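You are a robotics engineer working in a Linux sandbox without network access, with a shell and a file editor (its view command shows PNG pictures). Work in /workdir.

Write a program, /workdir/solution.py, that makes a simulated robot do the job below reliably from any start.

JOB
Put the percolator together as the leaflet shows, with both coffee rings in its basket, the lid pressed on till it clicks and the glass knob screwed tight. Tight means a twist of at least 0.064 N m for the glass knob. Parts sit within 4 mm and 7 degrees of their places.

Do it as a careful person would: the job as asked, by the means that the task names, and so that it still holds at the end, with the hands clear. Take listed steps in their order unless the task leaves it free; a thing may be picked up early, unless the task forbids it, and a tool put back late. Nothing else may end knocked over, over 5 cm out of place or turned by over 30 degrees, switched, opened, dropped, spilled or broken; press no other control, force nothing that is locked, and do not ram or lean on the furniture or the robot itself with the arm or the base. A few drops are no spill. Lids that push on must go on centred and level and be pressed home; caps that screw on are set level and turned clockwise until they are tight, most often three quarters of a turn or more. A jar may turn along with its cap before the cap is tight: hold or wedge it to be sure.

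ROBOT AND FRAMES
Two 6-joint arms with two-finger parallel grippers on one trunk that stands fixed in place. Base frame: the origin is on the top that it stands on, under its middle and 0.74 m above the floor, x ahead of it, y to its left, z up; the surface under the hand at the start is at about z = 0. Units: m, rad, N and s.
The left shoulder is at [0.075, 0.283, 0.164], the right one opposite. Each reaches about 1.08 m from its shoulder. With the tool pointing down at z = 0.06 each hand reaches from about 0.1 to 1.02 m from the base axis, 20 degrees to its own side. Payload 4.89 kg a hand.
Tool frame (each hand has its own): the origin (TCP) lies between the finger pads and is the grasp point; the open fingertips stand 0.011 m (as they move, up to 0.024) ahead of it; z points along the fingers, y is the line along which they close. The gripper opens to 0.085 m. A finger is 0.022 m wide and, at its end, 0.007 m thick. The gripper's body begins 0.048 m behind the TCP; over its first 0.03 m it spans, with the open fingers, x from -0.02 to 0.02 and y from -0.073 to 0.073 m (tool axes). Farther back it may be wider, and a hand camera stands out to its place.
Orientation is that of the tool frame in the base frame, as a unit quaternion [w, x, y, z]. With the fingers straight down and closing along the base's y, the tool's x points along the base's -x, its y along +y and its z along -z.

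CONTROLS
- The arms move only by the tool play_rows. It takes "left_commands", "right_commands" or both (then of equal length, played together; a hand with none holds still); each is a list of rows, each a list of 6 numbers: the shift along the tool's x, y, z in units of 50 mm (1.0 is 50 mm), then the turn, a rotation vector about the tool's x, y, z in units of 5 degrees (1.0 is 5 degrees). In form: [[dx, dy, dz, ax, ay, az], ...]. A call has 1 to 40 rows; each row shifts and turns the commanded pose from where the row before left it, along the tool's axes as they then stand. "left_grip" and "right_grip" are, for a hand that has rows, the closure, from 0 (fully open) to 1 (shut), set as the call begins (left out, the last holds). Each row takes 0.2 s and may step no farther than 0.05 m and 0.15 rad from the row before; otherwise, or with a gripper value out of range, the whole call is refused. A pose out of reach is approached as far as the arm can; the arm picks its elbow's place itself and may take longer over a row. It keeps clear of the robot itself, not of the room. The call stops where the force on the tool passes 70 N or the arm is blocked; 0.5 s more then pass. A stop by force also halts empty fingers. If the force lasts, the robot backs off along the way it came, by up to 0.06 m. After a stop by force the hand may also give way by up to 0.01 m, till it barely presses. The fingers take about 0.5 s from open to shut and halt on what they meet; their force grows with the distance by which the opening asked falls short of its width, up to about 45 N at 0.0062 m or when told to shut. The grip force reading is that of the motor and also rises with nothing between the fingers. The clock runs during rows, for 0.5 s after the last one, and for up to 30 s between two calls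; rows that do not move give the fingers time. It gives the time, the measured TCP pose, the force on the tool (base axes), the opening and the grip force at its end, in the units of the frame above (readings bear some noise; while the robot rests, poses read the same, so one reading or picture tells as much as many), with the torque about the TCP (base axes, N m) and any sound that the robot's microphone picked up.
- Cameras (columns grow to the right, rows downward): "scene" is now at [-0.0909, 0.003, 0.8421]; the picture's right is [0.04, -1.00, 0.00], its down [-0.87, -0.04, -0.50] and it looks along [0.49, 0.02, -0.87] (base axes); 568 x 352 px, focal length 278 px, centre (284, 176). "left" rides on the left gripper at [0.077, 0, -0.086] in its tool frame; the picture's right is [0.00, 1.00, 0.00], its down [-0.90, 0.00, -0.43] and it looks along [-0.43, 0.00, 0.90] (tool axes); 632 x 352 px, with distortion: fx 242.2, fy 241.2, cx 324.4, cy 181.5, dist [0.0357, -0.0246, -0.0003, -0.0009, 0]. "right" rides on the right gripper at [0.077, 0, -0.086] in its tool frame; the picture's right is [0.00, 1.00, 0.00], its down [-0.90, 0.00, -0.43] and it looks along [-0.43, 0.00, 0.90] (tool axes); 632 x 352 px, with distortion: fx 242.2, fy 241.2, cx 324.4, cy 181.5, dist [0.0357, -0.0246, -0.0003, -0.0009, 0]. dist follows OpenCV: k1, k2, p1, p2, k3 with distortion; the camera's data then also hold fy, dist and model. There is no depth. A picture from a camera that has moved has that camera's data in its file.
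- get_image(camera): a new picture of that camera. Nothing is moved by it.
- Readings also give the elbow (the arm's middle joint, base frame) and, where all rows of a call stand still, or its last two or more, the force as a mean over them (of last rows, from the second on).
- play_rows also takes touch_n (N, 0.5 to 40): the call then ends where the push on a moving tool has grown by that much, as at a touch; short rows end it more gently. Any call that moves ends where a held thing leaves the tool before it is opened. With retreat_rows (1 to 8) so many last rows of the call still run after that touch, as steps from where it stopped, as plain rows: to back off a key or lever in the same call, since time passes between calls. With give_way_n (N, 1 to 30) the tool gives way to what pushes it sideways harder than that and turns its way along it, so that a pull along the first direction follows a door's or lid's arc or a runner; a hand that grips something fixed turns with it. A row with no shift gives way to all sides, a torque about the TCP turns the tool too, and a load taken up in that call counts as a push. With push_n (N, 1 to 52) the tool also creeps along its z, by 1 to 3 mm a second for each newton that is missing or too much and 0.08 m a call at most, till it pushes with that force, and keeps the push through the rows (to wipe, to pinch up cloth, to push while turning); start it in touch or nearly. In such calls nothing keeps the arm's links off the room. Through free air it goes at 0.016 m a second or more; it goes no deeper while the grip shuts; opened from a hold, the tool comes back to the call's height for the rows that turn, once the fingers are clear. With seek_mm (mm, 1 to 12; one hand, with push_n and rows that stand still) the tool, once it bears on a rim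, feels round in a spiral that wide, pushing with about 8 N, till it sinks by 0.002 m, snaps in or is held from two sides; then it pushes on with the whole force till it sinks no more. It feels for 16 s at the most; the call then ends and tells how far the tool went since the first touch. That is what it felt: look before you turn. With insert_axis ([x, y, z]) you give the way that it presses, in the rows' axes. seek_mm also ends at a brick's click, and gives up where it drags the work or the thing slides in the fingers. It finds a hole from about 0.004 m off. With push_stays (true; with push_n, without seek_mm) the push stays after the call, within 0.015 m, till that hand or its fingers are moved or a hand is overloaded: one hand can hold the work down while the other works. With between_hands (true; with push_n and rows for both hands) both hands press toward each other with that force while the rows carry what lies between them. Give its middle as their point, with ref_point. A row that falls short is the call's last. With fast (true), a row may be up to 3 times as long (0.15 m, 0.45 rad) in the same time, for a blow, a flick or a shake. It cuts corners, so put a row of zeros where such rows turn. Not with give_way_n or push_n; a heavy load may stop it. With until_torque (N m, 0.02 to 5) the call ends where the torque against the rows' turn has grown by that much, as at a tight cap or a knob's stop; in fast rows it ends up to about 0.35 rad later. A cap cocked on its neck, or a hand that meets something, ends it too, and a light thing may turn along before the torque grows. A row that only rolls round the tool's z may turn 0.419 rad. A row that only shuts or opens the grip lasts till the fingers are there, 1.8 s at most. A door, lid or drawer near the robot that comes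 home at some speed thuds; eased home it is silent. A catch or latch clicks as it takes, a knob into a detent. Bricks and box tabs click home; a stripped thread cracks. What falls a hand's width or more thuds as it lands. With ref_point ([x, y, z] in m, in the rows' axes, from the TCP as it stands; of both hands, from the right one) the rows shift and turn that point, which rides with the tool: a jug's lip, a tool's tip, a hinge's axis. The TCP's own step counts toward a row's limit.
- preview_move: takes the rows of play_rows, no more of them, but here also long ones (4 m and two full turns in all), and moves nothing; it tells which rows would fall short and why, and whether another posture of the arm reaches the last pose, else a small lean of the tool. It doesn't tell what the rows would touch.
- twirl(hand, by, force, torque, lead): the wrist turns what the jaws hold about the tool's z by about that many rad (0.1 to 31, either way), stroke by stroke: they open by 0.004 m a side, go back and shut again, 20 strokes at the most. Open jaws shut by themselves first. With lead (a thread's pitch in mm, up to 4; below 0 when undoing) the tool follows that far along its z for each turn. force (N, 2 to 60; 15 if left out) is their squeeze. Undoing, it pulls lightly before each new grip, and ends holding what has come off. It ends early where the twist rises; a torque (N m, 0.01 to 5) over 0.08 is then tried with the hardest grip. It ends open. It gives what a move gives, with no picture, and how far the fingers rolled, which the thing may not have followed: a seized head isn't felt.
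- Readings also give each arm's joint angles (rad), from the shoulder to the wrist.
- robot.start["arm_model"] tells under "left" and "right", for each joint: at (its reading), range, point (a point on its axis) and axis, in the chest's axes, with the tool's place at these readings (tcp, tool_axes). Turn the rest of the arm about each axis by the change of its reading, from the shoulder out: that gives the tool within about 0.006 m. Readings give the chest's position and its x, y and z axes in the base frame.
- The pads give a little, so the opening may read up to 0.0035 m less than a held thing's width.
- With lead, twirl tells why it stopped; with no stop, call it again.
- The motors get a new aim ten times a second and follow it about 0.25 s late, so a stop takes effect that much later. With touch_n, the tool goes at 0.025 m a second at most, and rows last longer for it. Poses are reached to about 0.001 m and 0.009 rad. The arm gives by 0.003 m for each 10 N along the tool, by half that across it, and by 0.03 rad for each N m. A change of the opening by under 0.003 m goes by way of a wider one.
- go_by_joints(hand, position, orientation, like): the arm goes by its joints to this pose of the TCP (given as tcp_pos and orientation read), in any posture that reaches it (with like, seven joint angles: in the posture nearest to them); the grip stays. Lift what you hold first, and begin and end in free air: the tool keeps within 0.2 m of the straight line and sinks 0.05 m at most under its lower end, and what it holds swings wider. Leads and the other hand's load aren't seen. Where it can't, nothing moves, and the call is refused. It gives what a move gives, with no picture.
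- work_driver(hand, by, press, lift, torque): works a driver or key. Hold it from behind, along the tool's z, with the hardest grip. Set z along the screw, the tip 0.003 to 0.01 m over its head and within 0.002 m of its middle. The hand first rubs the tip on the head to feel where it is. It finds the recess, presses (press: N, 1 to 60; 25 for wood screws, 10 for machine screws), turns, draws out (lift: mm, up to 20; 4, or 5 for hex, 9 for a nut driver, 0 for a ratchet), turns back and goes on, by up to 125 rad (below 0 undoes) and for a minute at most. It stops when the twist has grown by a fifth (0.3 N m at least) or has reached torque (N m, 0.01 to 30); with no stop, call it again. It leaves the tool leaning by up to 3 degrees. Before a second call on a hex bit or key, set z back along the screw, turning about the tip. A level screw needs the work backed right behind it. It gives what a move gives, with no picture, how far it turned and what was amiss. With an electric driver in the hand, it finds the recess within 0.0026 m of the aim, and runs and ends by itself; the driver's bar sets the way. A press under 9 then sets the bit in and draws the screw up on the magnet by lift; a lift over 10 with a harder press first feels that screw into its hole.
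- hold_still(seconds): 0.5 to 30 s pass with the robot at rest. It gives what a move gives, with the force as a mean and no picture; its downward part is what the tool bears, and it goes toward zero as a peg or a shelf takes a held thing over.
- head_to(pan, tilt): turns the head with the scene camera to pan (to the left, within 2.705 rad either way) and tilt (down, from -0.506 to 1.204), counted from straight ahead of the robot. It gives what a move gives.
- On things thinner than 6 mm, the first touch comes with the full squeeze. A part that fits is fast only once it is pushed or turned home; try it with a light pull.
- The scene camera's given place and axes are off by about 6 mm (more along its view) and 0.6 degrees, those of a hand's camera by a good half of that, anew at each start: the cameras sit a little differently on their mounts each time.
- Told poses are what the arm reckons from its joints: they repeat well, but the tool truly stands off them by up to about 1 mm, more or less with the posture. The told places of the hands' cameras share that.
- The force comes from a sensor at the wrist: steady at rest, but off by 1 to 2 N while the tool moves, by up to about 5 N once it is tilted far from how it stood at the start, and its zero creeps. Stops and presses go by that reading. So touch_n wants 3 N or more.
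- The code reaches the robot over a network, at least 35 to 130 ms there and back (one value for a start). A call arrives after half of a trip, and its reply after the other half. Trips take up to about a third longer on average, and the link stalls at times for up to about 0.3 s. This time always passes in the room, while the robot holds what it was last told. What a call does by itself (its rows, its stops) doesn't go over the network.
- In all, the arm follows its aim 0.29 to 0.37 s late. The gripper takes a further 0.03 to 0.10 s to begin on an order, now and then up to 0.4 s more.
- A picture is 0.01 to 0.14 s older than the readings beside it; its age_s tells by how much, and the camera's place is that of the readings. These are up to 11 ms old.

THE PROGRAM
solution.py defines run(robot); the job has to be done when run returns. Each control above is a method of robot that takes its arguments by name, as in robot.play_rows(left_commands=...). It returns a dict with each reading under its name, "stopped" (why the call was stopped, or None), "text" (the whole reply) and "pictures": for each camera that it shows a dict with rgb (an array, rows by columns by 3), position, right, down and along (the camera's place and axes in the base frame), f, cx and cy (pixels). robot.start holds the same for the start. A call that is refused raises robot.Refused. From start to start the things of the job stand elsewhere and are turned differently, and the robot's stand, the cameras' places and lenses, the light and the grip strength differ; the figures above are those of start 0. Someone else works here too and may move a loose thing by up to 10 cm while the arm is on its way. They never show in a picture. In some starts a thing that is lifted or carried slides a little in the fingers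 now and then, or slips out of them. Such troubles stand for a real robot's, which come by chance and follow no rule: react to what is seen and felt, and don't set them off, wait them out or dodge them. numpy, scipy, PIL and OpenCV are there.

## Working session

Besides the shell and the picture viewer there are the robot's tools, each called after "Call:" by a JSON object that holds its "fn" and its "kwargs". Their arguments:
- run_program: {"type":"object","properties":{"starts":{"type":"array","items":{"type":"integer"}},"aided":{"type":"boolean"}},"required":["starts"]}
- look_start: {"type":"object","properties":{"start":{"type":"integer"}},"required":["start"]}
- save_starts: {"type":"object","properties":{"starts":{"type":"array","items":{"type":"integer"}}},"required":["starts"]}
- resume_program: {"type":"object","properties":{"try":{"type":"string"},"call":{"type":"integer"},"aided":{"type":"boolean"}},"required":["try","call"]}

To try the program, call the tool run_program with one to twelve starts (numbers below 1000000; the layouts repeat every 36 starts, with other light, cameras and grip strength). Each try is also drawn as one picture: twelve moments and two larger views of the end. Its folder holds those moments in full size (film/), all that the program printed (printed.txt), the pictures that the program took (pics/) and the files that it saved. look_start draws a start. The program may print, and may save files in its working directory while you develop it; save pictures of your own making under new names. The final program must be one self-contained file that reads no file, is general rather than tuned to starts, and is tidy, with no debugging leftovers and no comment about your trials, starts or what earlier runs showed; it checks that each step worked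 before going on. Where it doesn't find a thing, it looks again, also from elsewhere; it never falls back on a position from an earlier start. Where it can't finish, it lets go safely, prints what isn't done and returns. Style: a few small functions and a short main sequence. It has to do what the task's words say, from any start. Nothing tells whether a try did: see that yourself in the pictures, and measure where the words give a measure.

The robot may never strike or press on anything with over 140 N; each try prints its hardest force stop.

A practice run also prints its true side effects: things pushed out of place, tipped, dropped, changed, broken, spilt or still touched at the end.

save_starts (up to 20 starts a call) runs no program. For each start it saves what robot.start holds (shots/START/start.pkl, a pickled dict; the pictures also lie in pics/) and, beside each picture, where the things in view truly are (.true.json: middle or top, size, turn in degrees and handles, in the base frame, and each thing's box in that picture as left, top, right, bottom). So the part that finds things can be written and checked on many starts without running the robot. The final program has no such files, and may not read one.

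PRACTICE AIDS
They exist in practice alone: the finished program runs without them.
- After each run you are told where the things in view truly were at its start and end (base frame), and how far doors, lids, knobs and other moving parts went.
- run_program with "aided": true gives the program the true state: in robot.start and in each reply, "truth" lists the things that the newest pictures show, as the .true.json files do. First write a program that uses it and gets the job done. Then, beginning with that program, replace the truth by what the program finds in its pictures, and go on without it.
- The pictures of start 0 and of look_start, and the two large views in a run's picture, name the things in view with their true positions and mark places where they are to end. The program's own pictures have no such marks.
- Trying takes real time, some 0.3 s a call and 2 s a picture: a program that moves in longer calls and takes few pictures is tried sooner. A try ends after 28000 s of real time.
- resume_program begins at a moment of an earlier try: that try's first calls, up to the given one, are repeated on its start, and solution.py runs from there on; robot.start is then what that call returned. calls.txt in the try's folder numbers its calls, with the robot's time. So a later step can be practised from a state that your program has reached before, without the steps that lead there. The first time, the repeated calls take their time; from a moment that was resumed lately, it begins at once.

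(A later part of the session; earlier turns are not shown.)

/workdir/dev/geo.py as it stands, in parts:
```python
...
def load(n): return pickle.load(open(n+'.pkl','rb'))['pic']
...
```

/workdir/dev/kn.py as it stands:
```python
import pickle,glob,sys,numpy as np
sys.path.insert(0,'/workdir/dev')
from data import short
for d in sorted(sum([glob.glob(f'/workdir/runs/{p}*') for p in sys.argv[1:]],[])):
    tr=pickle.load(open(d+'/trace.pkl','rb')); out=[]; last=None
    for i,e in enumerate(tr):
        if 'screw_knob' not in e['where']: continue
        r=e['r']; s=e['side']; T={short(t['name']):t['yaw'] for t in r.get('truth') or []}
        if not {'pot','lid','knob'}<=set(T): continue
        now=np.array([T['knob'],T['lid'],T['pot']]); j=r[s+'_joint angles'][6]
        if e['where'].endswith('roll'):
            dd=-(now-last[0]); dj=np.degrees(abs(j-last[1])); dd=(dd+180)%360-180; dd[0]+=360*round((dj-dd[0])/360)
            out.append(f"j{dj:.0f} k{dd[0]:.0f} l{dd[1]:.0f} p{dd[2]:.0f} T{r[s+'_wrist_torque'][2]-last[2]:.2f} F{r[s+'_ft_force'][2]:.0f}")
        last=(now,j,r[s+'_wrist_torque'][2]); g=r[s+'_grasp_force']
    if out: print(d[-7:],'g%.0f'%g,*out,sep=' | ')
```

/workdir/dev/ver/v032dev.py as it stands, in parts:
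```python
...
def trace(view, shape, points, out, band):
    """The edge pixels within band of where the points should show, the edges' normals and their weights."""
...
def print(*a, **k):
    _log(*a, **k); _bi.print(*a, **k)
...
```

Call:
{"fn": "run_program", "kwargs": {"starts": [92,93,94,95,96,97,98,99,100,101,102,103], "aided": true}}

```text
start 92: the program ran to its end; ended at 698 s after 411 calls; force stops 0; side effects: none; picture: runs/032_start92/film.png
truly, at the start (base frame, m): percolator pot middle [0.272, -0.13, 0.08], turned -168.0 degrees; pump stem middle [0.353, 0.103, 0.084], turned 167.0 degrees; coffee basket middle [0.16, 0.144, 0.027], turned 119.0 degrees; coffee filter ring middle [0.454, 0.183, 0.011], turned 11.0 degrees; coffee filter ring middle [0.341, 0.23, 0.011], turned 40.0 degrees; spreader plate middle [0.45, -0.112, 0.011], turned 153.0 degrees; percolator lid middle [0.357, -0.451, 0.019], turned 166.0 degrees; glass knob middle [0.223, -0.328, 0.016], turned -9.0 degrees; percolator leaflet middle [0.653, 0.025, 0.133], turned -92.0 degrees
truly, at the end (base frame, m): percolator pot middle [0.273, -0.128, 0.08], turned -168.0 degrees; pump stem middle [0.288, -0.125, 0.088], turned -89.0 degrees; coffee basket middle [0.288, -0.125, 0.115], turned -97.0 degrees; coffee filter ring middle [0.288, -0.125, 0.125], turned 102.0 degrees; coffee filter ring middle [0.288, -0.126, 0.103], turned 124.0 degrees; spreader plate middle [0.288, -0.125, 0.147], turned 97.0 degrees; percolator lid middle [0.288, -0.125, 0.171], turned 127.0 degrees; glass knob middle [0.288, -0.125, 0.199], turned 18.0 degrees
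The percolator is put together.

start 93: the program ran to its end; ended at 668 s after 414 calls; force stops 0; side effects: none; picture: runs/032_start93/film.png
truly, at the start (base frame, m): percolator pot middle [0.135, -0.125, 0.08], turned -89.0 degrees; pump stem middle [0.211, 0.227, 0.084], turned -163.0 degrees; coffee basket middle [0.328, 0.366, 0.027], turned -18.0 degrees; coffee filter ring middle [0.219, 0.356, 0.011], turned 89.0 degrees; coffee filter ring middle [0.357, 0.065, 0.011], turned 57.0 degrees; spreader plate middle [0.233, -0.309, 0.011], turned -122.0 degrees; percolator lid middle [0.565, -0.345, 0.019], turned 24.0 degrees; glass knob middle [0.507, -0.148, 0.016], turned -151.0 degrees; percolator leaflet middle [0.649, -0.002, 0.133], turned -91.0 degrees
truly, at the end (base frame, m): percolator pot middle [0.135, -0.122, 0.08], turned -91.0 degrees; pump stem middle [0.135, -0.107, 0.088], turned -55.0 degrees; coffee basket middle [0.135, -0.107, 0.115], turned 15.0 degrees; coffee filter ring middle [0.135, -0.107, 0.125], turned 122.0 degrees; coffee filter ring middle [0.135, -0.108, 0.103], turned 124.0 degrees; spreader plate middle [0.135, -0.107, 0.147], turned -142.0 degrees; percolator lid middle [0.135, -0.107, 0.171], turned 9.0 degrees; glass knob middle [0.135, -0.108, 0.199], turned -140.0 degrees
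The percolator is put together.

start 94: the program ran to its end; ended at 808 s after 478 calls; force stops 0; side effects: none; picture: runs/032_start94/film.png
truly, at the start (base frame, m): percolator pot middle [0.304, -0.019, 0.08], turned -62.0 degrees; pump stem middle [0.194, 0.18, 0.084], turned 77.0 degrees; coffee basket middle [0.4, 0.259, 0.027], turned 98.0 degrees; coffee filter ring middle [0.416, 0.157, 0.011], turned 98.0 degrees; coffee filter ring middle [0.271, 0.459, 0.011], turned -92.0 degrees; spreader plate middle [0.124, -0.121, 0.011], turned 47.0 degrees; percolator lid middle [0.314, -0.349, 0.019], turned 1.0 degrees; percolator leaflet middle [0.578, 0.061, 0.133], turned -93.0 degrees
truly, at the end (base frame, m): percolator pot middle [0.304, -0.016, 0.08], turned -63.0 degrees; pump stem middle [0.297, -0.003, 0.088], turned -87.0 degrees; coffee basket middle [0.297, -0.002, 0.115], turned 150.0 degrees; coffee filter ring middle [0.297, -0.004, 0.103], turned 170.0 degrees; coffee filter ring middle [0.296, -0.003, 0.125], turned -86.0 degrees; spreader plate middle [0.297, -0.003, 0.147], turned -163.0 degrees; percolator lid middle [0.297, -0.003, 0.171], turned -74.0 degrees; glass knob middle [0.297, -0.003, 0.199], turned -62.0 degrees; percolator leaflet middle [0.578, 0.061, 0.133], turned -93.0 degrees
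The percolator is put together.

start 95: the program ran to its end; ended at 770 s after 452 calls; force stops 0; side effects: none; picture: runs/032_start95/film.png
truly, at the start (base frame, m): percolator pot middle [0.16, 0.089, 0.08], turned -3.0 degrees; pump stem middle [-0.003, 0.232, 0.084], turned 34.0 degrees; coffee basket middle [0.437, 0.38, 0.027], turned -142.0 degrees; coffee filter ring middle [0.229, 0.331, 0.011], turned 63.0 degrees; spreader plate middle [0.296, -0.176, 0.011], turned -4.0 degrees; percolator lid middle [0.353, 0.005, 0.019], turned -103.0 degrees; percolator leaflet middle [0.59, 0.006, 0.133], turned -91.0 degrees
truly, at the end (base frame, m): percolator pot middle [0.161, 0.091, 0.08], turned -6.0 degrees; pump stem middle [0.146, 0.092, 0.088], turned 141.0 degrees; spreader plate middle [0.147, 0.092, 0.147], turned -93.0 degrees; percolator lid middle [0.146, 0.093, 0.171], turned -60.0 degrees; glass knob middle [0.146, 0.093, 0.199], turned 152.0 degrees
The percolator is put together.

start 96: the program ran to its end; ended at 795 s after 454 calls; force stops 0; side effects: none; picture: runs/032_start96/film.png
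truly, at the start (base frame, m): percolator pot middle [0.348, 0.074, 0.08], turned 167.0 degrees; pump stem middle [0.18, 0.085, 0.084], turned 87.0 degrees; basket spring middle [0.359, 0.235, 0.01], turned -23.0 degrees; coffee basket middle [0.469, 0.399, 0.027], turned 172.0 degrees; coffee filter ring middle [0.29, 0.229, 0.011], turned 58.0 degrees; coffee filter ring middle [0.358, 0.46, 0.011], turned -114.0 degrees; spreader plate middle [0.12, -0.055, 0.011], turned 24.0 degrees; percolator lid middle [0.344, -0.199, 0.019], turned 98.0 degrees; glass knob middle [0.052, -0.243, 0.016], turned 67.0 degrees; percolator leaflet middle [0.579, 0.021, 0.133], turned -89.0 degrees
truly, at the end (base frame, m): percolator pot middle [0.348, 0.075, 0.08], turned 166.0 degrees; percolator lid middle [0.362, 0.071, 0.171], turned -5.0 degrees; glass knob middle [0.362, 0.071, 0.204], turned -40.0 degrees; percolator leaflet middle [0.579, 0.021, 0.133], turned -89.0 degrees
Stopped: the knob does not get tight. Not in place: knob

start 97: the program ran to its end; ended at 784 s after 474 calls; force stops 0; side effects: none; picture: runs/032_start97/film.png
truly, at the start (base frame, m): percolator pot middle [0.344, -0.083, 0.08], turned 80.0 degrees; pump stem middle [0.036, 0.151, 0.084], turned -163.0 degrees; coffee basket middle [0.267, 0.093, 0.027], turned 44.0 degrees; coffee filter ring middle [0.28, 0.206, 0.011], turned 108.0 degrees; coffee filter ring middle [0.287, 0.35, 0.011], turned 165.0 degrees; spreader plate middle [0.11, -0.084, 0.011], turned -127.0 degrees; percolator lid middle [0.475, -0.297, 0.019], turned 85.0 degrees; glass knob middle [0.22, -0.335, 0.016], turned 113.0 degrees; percolator leaflet middle [0.564,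 0.089, 0.133], turned -91.0 degrees
truly, at the end (base frame, m): percolator pot middle [0.344, -0.082, 0.08], turned 79.0 degrees; pump stem middle [0.341, -0.097, 0.088], turned 6.0 degrees; coffee basket middle [0.341, -0.096, 0.115], turned -164.0 degrees; coffee filter ring middle [0.341, -0.097, 0.125], turned -128.0 degrees; coffee filter ring middle [0.342, -0.098, 0.103], turned 157.0 degrees; spreader plate middle [0.341, -0.097, 0.147], turned 4.0 degrees; percolator lid middle [0.342, -0.097, 0.171], turned 36.0 degrees; glass knob middle [0.342, -0.097, 0.199], turned 138.0 degrees; percolator leaflet middle [0.564, 0.089, 0.133], turned -91.0 degrees
The percolator is put together.

start 98: the program ran to its end; ended at 790 s after 472 calls; force stops 0; side effects: none; picture: runs/032_start98/film.png
truly, at the start (base frame, m): percolator pot middle [0.31, -0.045, 0.08], turned -141.0 degrees; pump stem middle [0.303, 0.158, 0.084], turned 87.0 degrees; coffee basket middle [0.412, 0.125, 0.027], turned 92.0 degrees; coffee filter ring middle [0.192, 0.118, 0.011], turned 175.0 degrees; coffee filter ring middle [0.083, 0.214, 0.011], turned 173.0 degrees; spreader plate middle [0.105, -0.166, 0.011], turned 120.0 degrees; percolator lid middle [0.347, -0.283, 0.019], turned -116.0 degrees; glass knob middle [0.249, -0.398, 0.016], turned -42.0 degrees; percolator leaflet middle [0.602, -0.055, 0.133], turned -87.0 degrees
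truly, at the end (base frame, m): percolator pot middle [0.31, -0.043, 0.08], turned -144.0 degrees; pump stem middle [0.323, -0.034, 0.088], turned -167.0 degrees; coffee basket middle [0.323, -0.035, 0.115], turned 171.0 degrees; coffee filter ring middle [0.322, -0.033, 0.103], turned -38.0 degrees; coffee filter ring middle [0.322, -0.033, 0.125], turned -35.0 degrees; spreader plate middle [0.322, -0.034, 0.147], turned -92.0 degrees; percolator lid middle [0.322, -0.034, 0.171], turned 160.0 degrees; glass knob middle [0.322, -0.034, 0.199], turned 27.0 degrees; percolator leaflet middle [0.602, -0.055, 0.133], turned -87.0 degrees
The percolator is put together.

start 99: the program ran to its end; ended at 679 s after 413 calls; force stops 0; side effects: none; picture: runs/032_start99/film.png
truly, at the start (base frame, m): percolator pot middle [0.204, -0.036, 0.08], turned 109.0 degrees; pump stem middle [0.189, 0.203, 0.084], turned -175.0 degrees; basket spring middle [0.36, 0.061, 0.01], turned -160.0 degrees; coffee basket middle [0.36, 0.304, 0.027], turned 135.0 degrees; coffee filter ring middle [0.383, 0.141, 0.011], turned 89.0 degrees; coffee filter ring middle [0.3, 0.437, 0.011], turned 113.0 degrees; percolator lid middle [0.409, -0.153, 0.019], turned -161.0 degrees; glass knob middle [0.347, -0.298, 0.016], turned -66.0 degrees; percolator leaflet middle [0.609, 0.052, 0.133], turned -90.0 degrees
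truly, at the end (base frame, m): percolator pot middle [0.205, -0.034, 0.08], turned 108.0 degrees; pump stem middle [0.209, -0.048, 0.088], turned -50.0 degrees; coffee basket middle [0.209, -0.048, 0.115], turned -156.0 degrees; coffee filter ring middle [0.21, -0.048, 0.103], turned 150.0 degrees; coffee filter ring middle [0.21, -0.048, 0.125], turned 116.0 degrees; percolator lid middle [0.209, -0.048, 0.171], turned 143.0 degrees; glass knob middle [0.209, -0.048, 0.199], turned -49.0 degrees; percolator leaflet middle [0.609, 0.052, 0.133], turned -90.0 degrees
The percolator is put together.

start 100: the program ran to its end; ended at 654 s after 390 calls; force stops 0; side effects: none; picture: runs/032_start100/film.png
truly, at the start (base frame, m): percolator pot middle [0.362, -0.036, 0.08], turned -29.0 degrees; pump stem middle [0.364, 0.154, 0.084], turned 160.0 degrees; basket spring middle [0.502, 0.344, 0.01], turned 65.0 degrees; coffee basket middle [0.42, 0.275, 0.027], turned 8.0 degrees; coffee filter ring middle [0.19, 0.098, 0.011], turned -121.0 degrees; coffee filter ring middle [0.267, 0.282, 0.011], turned -166.0 degrees; spreader plate middle [0.356, -0.199, 0.011], turned 90.0 degrees; percolator lid middle [0.443, -0.371, 0.019], turned -168.0 degrees; glass knob middle [0.163, -0.091, 0.016], turned -25.0 degrees; percolator leaflet middle [0.655, -0.085, 0.133], turned -90.0 degrees
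truly, at the end (base frame, m): percolator pot middle [0.362, -0.035, 0.08], turned -30.0 degrees; pump stem middle [0.35, -0.028, 0.088], turned -92.0 degrees; coffee basket middle [0.35, -0.028, 0.115], turned 87.0 degrees; coffee filter ring middle [0.349, -0.027, 0.103], turned 43.0 degrees; coffee filter ring middle [0.35, -0.027, 0.125], turned -81.0 degrees; spreader plate middle [0.35, -0.028, 0.147], turned -17.0 degrees; percolator lid middle [0.35, -0.028, 0.171], turned 135.0 degrees; glass knob middle [0.35, -0.028, 0.199], turned -68.0 degrees; percolator leaflet middle [0.655, -0.085, 0.133], turned -90.0 degrees
The percolator is put together.

start 101: the program ran to its end; ended at 700 s after 421 calls; force stops 0; side effects: none; picture: runs/032_start101/film.png
truly, at the start (base frame, m): percolator pot middle [0.238, 0.093, 0.08], turned 166.0 degrees; pump stem middle [0.433, 0.076, 0.084], turned -100.0 degrees; basket spring middle [0.395, 0.355, 0.01], turned -179.0 degrees; coffee basket middle [0.426, 0.212, 0.027], turned 78.0 degrees; coffee filter ring middle [0.241, 0.298, 0.011], turned -39.0 degrees; coffee filter ring middle [0.398, 0.473, 0.011], turned 25.0 degrees; spreader plate middle [0.263, -0.264, 0.011], turned -50.0 degrees; percolator lid middle [0.378, -0.091, 0.019], turned 94.0 degrees; glass knob middle [0.371, -0.295, 0.016], turned 14.0 degrees; percolator leaflet middle [0.631, 0.019, 0.133], turned -85.0 degrees
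truly, at the end (base frame, m): percolator pot middle [0.239, 0.094, 0.08], turned 164.0 degrees; pump stem middle [0.254, 0.091, 0.088], turned -88.0 degrees; coffee basket middle [0.254, 0.091, 0.115], turned 126.0 degrees; coffee filter ring middle [0.253, 0.09, 0.103], turned 10.0 degrees; coffee filter ring middle [0.253, 0.09, 0.125], turned 60.0 degrees; percolator lid middle [0.253, 0.09, 0.171], turned 17.0 degrees; glass knob middle [0.253, 0.09, 0.199], turned 39.0 degrees
The percolator is put together.

start 102: the program ran to its end; ended at 717 s after 429 calls; force stops 0; side effects: none; picture: runs/032_start102/film.png
truly, at the start (base frame, m): percolator pot middle [0.181, -0.026, 0.08], turned 163.0 degrees; pump stem middle [0.357, 0.259, 0.084], turned 106.0 degrees; basket spring middle [0.444, 0.25, 0.01], turned -161.0 degrees; coffee basket middle [0.2, 0.378, 0.027], turned 47.0 degrees; coffee filter ring middle [0.323, 0.122, 0.011], turned 150.0 degrees; coffee filter ring middle [0.318, 0.389, 0.011], turned 65.0 degrees; spreader plate middle [0.432, -0.281, 0.011], turned -39.0 degrees; percolator lid middle [0.418, -0.07, 0.019], turned 169.0 degrees; glass knob middle [0.229, -0.235, 0.016], turned 24.0 degrees; percolator leaflet middle [0.642, -0.041, 0.133], turned -95.0 degrees
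truly, at the end (base frame, m): percolator pot middle [0.181, -0.025, 0.08], turned 164.0 degrees; pump stem middle [0.196, -0.029, 0.088], turned 179.0 degrees; coffee basket middle [0.196, -0.029, 0.115], turned 56.0 degrees; coffee filter ring middle [0.195, -0.029, 0.103], turned -131.0 degrees; coffee filter ring middle [0.195, -0.029, 0.125], turned 107.0 degrees; spreader plate middle [0.196, -0.028, 0.147], turned -95.0 degrees; percolator lid middle [0.196, -0.029, 0.171], turned 143.0 degrees; glass knob middle [0.196, -0.029, 0.199], turned 33.0 degrees
The percolator is put together.

start 103: the program ran to its end; ended at 831 s after 490 calls; force stops 0; side effects: none; picture: runs/032_start103/film.png
truly, at the start (base frame, m): percolator pot middle [0.228, -0.072, 0.08], turned -120.0 degrees; pump stem middle [0.346, 0.158, 0.084], turned -66.0 degrees; basket spring middle [0.418, 0.276, 0.01], turned -17.0 degrees; coffee basket middle [0.418, 0.022, 0.027], turned -33.0 degrees; coffee filter ring middle [0.072, 0.193, 0.011], turned -49.0 degrees; coffee filter ring middle [0.232, 0.378, 0.011], turned -60.0 degrees; spreader plate middle [0.313, -0.401, 0.011], turned 162.0 degrees; percolator lid middle [0.439, -0.227, 0.019], turned -14.0 degrees; glass knob middle [0.276, -0.286, 0.016], turned 101.0 degrees; percolator leaflet middle [0.634, 0.011, 0.133], turned -88.0 degrees
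truly, at the end (base frame, m): percolator pot middle [0.23, -0.07, 0.08], turned -119.0 degrees; percolator lid middle [0.237, -0.057, 0.171], turned -104.0 degrees; glass knob middle [0.237, -0.057, 0.199], turned 122.0 degrees
The percolator is put together.
```

```bash
cd /workdir; cp solution.py dev/ver/v032dev.py; python dev/rep.py 032 2>&1 | cut -c1-260 | grep '^032' | grep -v 'setdowns | .$'; echo; sed -n '/plan_grasp right knob/,$p' runs/032_start96/log.txt | cut -c1-170 | grep -v 'see approach' | tail -22; python dev/kn.py 032_start96 | cut -c1-500
```

```text
032_start101 | locates | 3 | setdowns | 1 | #135 see approach spring h 0.074 s 0.08 q 0.19 NONE err [-3.5, -63.2] z 0.0 tilt 0 | #135 take spring -> None
032_start102 | locates | 3 | setdowns | 2 | #176 t=290.1 [basket]>set_down>travel [0.3168, 0.2718, 0.1097] w=0.0  the held thing left the tool; the commanded p
032_start103 | locates | 4 | setdowns | 3 | #345 t=541.8 [lid]>take>grasp>move [0.4398, -0.2258, 0.0809] w=0.0  the held thing left the tool; the commanded p | #346 take lid -> None | #386 t=622.8 [lid]>hover>travel [0.4174, -0.1984, 0.2714] w=0.0  the held th
032_start94 | locates | 3 | setdowns | 4 | #114 t=190.7 [stem]>hover>travel [0.2183, 0.1415, 0.38] w=0.0 ['heard: thud'] the held thing left the tool; the commanded p | #114 hover left -> None
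032_start96 | locates | 4 | setdowns | 1 | #166 see approach basket h 0.101 s 0.01 q 0.06 NONE err [-14.4, 60.7] z 0.0 tilt 0 | #166 take basket -> None | #361 t=598.4 [knob]>set_down>travel [0.142, -0.1353, 0.0684] w=0.0  the held thing left the tool; the com
032_start97 | locates | 3 | setdowns | 3 | #228 see approach ring h 0.069 s 0.00 q 0.04 NONE err [22.4, -152.1] z 0.0 tilt 0 | #228 take first ring -> None
032_start98 | locates | 3 | setdowns | 3 | #140 see approach spring h 0.071 s 0.00 q 0.17 NONE err [-14.0, -41.6] z 0.0 tilt 0 | #140 take spring -> None

#343 plan_grasp right knob -> (1.615, 0.25)
#358 take knob -> (right, 0.00478)
   #361 t=598.4 fit_part[knob]>set_down>travel [0.142, -0.1353, 0.0684] w=0.0  the held thing left the tool; the commanded p
#363 set_down right -> None at [0.1453, -0.1235, 0.1176] top 0.118
#384 locate -> {pot:[0.362, 0.0709], knob:[0.1685, -0.143]}
   #384 handle at 165
#386 plan_grasp right knob -> (0.534, 0)
#401 take knob -> (right, 0.000175)
   #405 see hover lid h 0.259 s 0.73 q 0.65 shift 0.3 err [-0.0, 0.4] z 0.152 tilt 0
#406 hover right -> 3.486
   #411 t=694.2 fit_part[knob]>insert>feel>move [0.3619, 0.0709, 0.2271] w=0.0358  the force on the tool changed by as much as w
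#411 insert right -> True tcp [0.3619, 0.0709, 0.2271] torque [0.0, 0.01, 0.03]
   #414 t=697.6 fit_part[knob]>screw_knob>roll [0.3621, 0.0712, 0.2267] w=0.0358  the torque grew by the amount asked; the comm
#442 tighten right -> False
#451 screw_knob right -> False tcp [0.3624, 0.0714, 0.2213] torque [-0.02, 0.03, 0.01]
Stopped: the knob does not get tight. Not in place: knob
start96 | g26 | j29 k30 l0 p0 T-0.01 F2 | j304 k304 l0 p1 T0.00 F12 | j304 k297 l0 p1 T0.01 F12 | j3 k2 l0 p0 T0.00 F16 | j3 k3 l0 p0 T-0.01 F16 | j2 k3 l0 p0 T0.00 F16 | j3 k3 l0 p0 T0.01 F16 | j3 k3 l0 p0 T-0.03 F16 | j3 k3 l0 p0 T0.00 F16 | j3 k3 l0 p0 T-0.01 F16
```

```bash
cd /workdir; python - <<'E'
import pickle,numpy as np
tr=pickle.load(open('runs/032_start96/trace.pkl','rb'))
k=[e for e in tr if '[knob]' in e['where']]
for e in k:
    w=e['where']
    if 'line_up' in w or 'survey' in w or 'tighten' in w or 'approach' in w: continue
    r=e['r']; T={t['name'].split()[-1]:t for t in r.get('truth') or []}; kn=T.get('knob',{})
    print(e['n'],w[-22:],r['right_tcp_pos'],r['right_opening'],r['right_ft_force'][2],r['right_wrist_torque'][2],kn.get('centre'),kn.get('tilt'),kn.get('yaw'),T.get('lid',{}).get('centre',[0,0])[:2])
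    if 'screw' in w and e['n']>k[0]['n']+75: break
E
```

```text
344 [knob]>take>grasp>grip [0.3628, 0.0706, 0.2385] 0.0563 0.5 0.01 [0.052, -0.243, 0.016] 0 67.0 [0.362, 0.071]
356 ]>take>grasp>feel>move [0.051, -0.2381, 0.0376] 0.0563 0.6 0.01 [0.052, -0.243, 0.016] 0 67.0 [0.362, 0.071]
357 [knob]>take>grasp>grip [0.0511, -0.2381, 0.0376] 0.032 0.8 0.02 [0.051, -0.243, 0.016] 0 67.0 [0.362, 0.071]
358 [knob]>take>grasp>move [0.051, -0.2381, 0.0673] 0.032 -0.4 -0.01 [0.051, -0.243, 0.046] 0 67.0 [0.362, 0.071]
360 [knob]>set_down>travel [0.1421, -0.1352, 0.0684] 0.0 0.2 0.03 [0.17, -0.143, 0.017] 95 87.0 [0.362, 0.071]
361 [knob]>set_down>travel [0.142, -0.1353, 0.0684] 0.0 0.2 0.02 [0.168, -0.143, 0.016] 90 83.0 [0.362, 0.071]
362 ]>set_down>let_go>grip [0.142, -0.1353, 0.0684] 0.0442 0.5 0.03 [0.168, -0.143, 0.016] 90 83.0 [0.362, 0.071]
363 ]>set_down>let_go>move [0.1453, -0.1235, 0.1176] 0.0442 -0.2 0.0 [0.168, -0.143, 0.016] 90 83.0 [0.362, 0.071]
385 ob]>take>make_way>park [0.4745, -0.3579, 0.3581] 0.0442 0.5 -0.01 [0.168, -0.143, 0.016] 90 83.0 [0.362, 0.071]
387 [knob]>take>grasp>grip [0.4745, -0.3579, 0.3581] 0.056 0.4 0.0 [0.168, -0.143, 0.016] 90 83.0 [0.362, 0.071]
399 ]>take>grasp>feel>move [0.1694, -0.1426, 0.0382] 0.056 1.0 0.02 [0.168, -0.143, 0.016] 90 83.0 [0.362, 0.071]
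400 [knob]>take>grasp>grip [0.1695, -0.1426, 0.0385] 0.0358 0.9 0.01 [0.169, -0.143, 0.016] 90 84.0 [0.362, 0.071]
401 [knob]>take>grasp>move [0.1692, -0.1428, 0.0687] 0.0358 0.0 0.0 [0.168, -0.143, 0.046] 90 84.0 [0.362, 0.071]
403 art[knob]>hover>travel [0.3043, 0.0509, 0.2586] 0.0358 0.5 0.0 [0.305, 0.051, 0.236] 90 -107.0 [0.362, 0.071]
404 art[knob]>hover>travel [0.3043, 0.0508, 0.2586] 0.0358 0.6 0.0 [0.305, 0.051, 0.236] 90 -107.0 [0.362, 0.071]
406 _part[knob]>hover>move [0.3614, 0.0713, 0.2548] 0.0358 -0.3 0.02 [0.362, 0.071, 0.232] 90 -107.0 [0.362, 0.071]
411 knob]>insert>feel>move [0.3619, 0.0709, 0.2271] 0.0358 1.7 0.03 [0.363, 0.071, 0.205] 90 -107.0 [0.362, 0.071]
413 _part[knob]>screw_knob [0.3618, 0.0709, 0.2267] 0.0358 11.4 0.01 [0.363, 0.071, 0.204] 91 -107.0 [0.362, 0.071]
414 [knob]>screw_knob>roll [0.3621, 0.0712, 0.2267] 0.0358 2.2 0.0 [0.363, 0.071, 0.204] 90 -137.0 [0.362, 0.071]
415 [knob]>screw_knob>grip [0.3621, 0.0712, 0.2267] 0.0435 0.7 0.01 [0.363, 0.071, 0.204] 90 -137.0 [0.362, 0.071]
416 nob]>screw_knob>travel [0.3618, 0.0715, 0.2378] 0.0435 0.5 0.01 [0.363, 0.071, 0.204] 90 -137.0 [0.362, 0.071]
417 nob]>screw_knob>travel [0.3618, 0.0715, 0.2379] 0.0435 0.6 0.01 [0.363, 0.071, 0.204] 90 -137.0 [0.362, 0.071]
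422 [knob]>screw_knob>grip [0.3621, 0.0712, 0.226] 0.0358 0.6 0.01 [0.363, 0.072, 0.204] 88 -138.0 [0.362, 0.071]
```

```bash
cd /workdir; cat dev/build.sh; wc -l dev/p_*.py; ls dev dev/ver runs | head -150
```

```text
cd /workdir/dev
cat p_head.py p_motion.py p_vision.py p_task.py > ../solution.py
if [ "$1" = dev ]; then cat proxy.py >> ../solution.py; fi
python -m pyflakes ../solution.py 2>/dev/null; python -m py_compile ../solution.py; wc -l ../solution.py
  101 dev/p_head.py
  190 dev/p_motion.py
  346 dev/p_task.py
  212 dev/p_vision.py
  849 total
dev:
a1.py
a2.py
a3.py
a4.py
b1.py
b2.py
b3.py
b4.py
b5.py
b6.py
b7.py
b8.py
b9.py
build.sh
collect.py
data.py
e1.py
e10.py
e11.py
e2.py
e2e.pkl
e3.py
e4.py
e5.py
e6.py
e7.py
e8.py
e9.py
ee.py
geo.py
inject.py
kn.py
kn2.py
lay.png
lib0.py
m0.png
m1.png
m2.png
mont.py
motion.py
mounts.pkl
moves.py
ov.py
ov.txt
ov2.py
p_head.py
p_motion.py
p_task.py
p_vision.py
proxy.py
rep.py
sd.py
sd2.py
show.py
slides.py
t1.py
t10.py
t11.py
t12.py
t13.py
t14.py
t15.py
t16.py
t17.py
t2.py
t3.py
t4.py
t5.py
t6.py
t7.py
t8.py
t84.py
t9.py
tr.py
v.png
v0.py
v2.png
ver
vt.py

dev/ver:
v022.py
v025dev.py
v026dev.py
v028dev.py
v030dev.py
v031dev.py
v032dev.py

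runs:
002_start1
004_start0
005_start0
006_start0
007_start0
008_start0
009_start0
010_start0
011_start0
012_start0
013_start0
014_start1
014_start23
015_start0
016_start1
016_start2
016_start21
016_start23
017_start10
017_start11
017_start12
017_start3
017_start4
017_start5
017_start6
017_start7
017_start8
017_start9
018_start1
018_start3
018_start8
019_start1
019_start8
020_start1
021_start13
021_start14
021_start15
021_start17
022_start16
022_start18
022_start19
022_start20
022_start22
022_start24
022_start25
022_start26
022_start27
022_start28
022_start29
022_start30
023_start20
024_start20
024_start24
024_start27
024_start28
024_start29
024_start30
025_start31
025_start32
```

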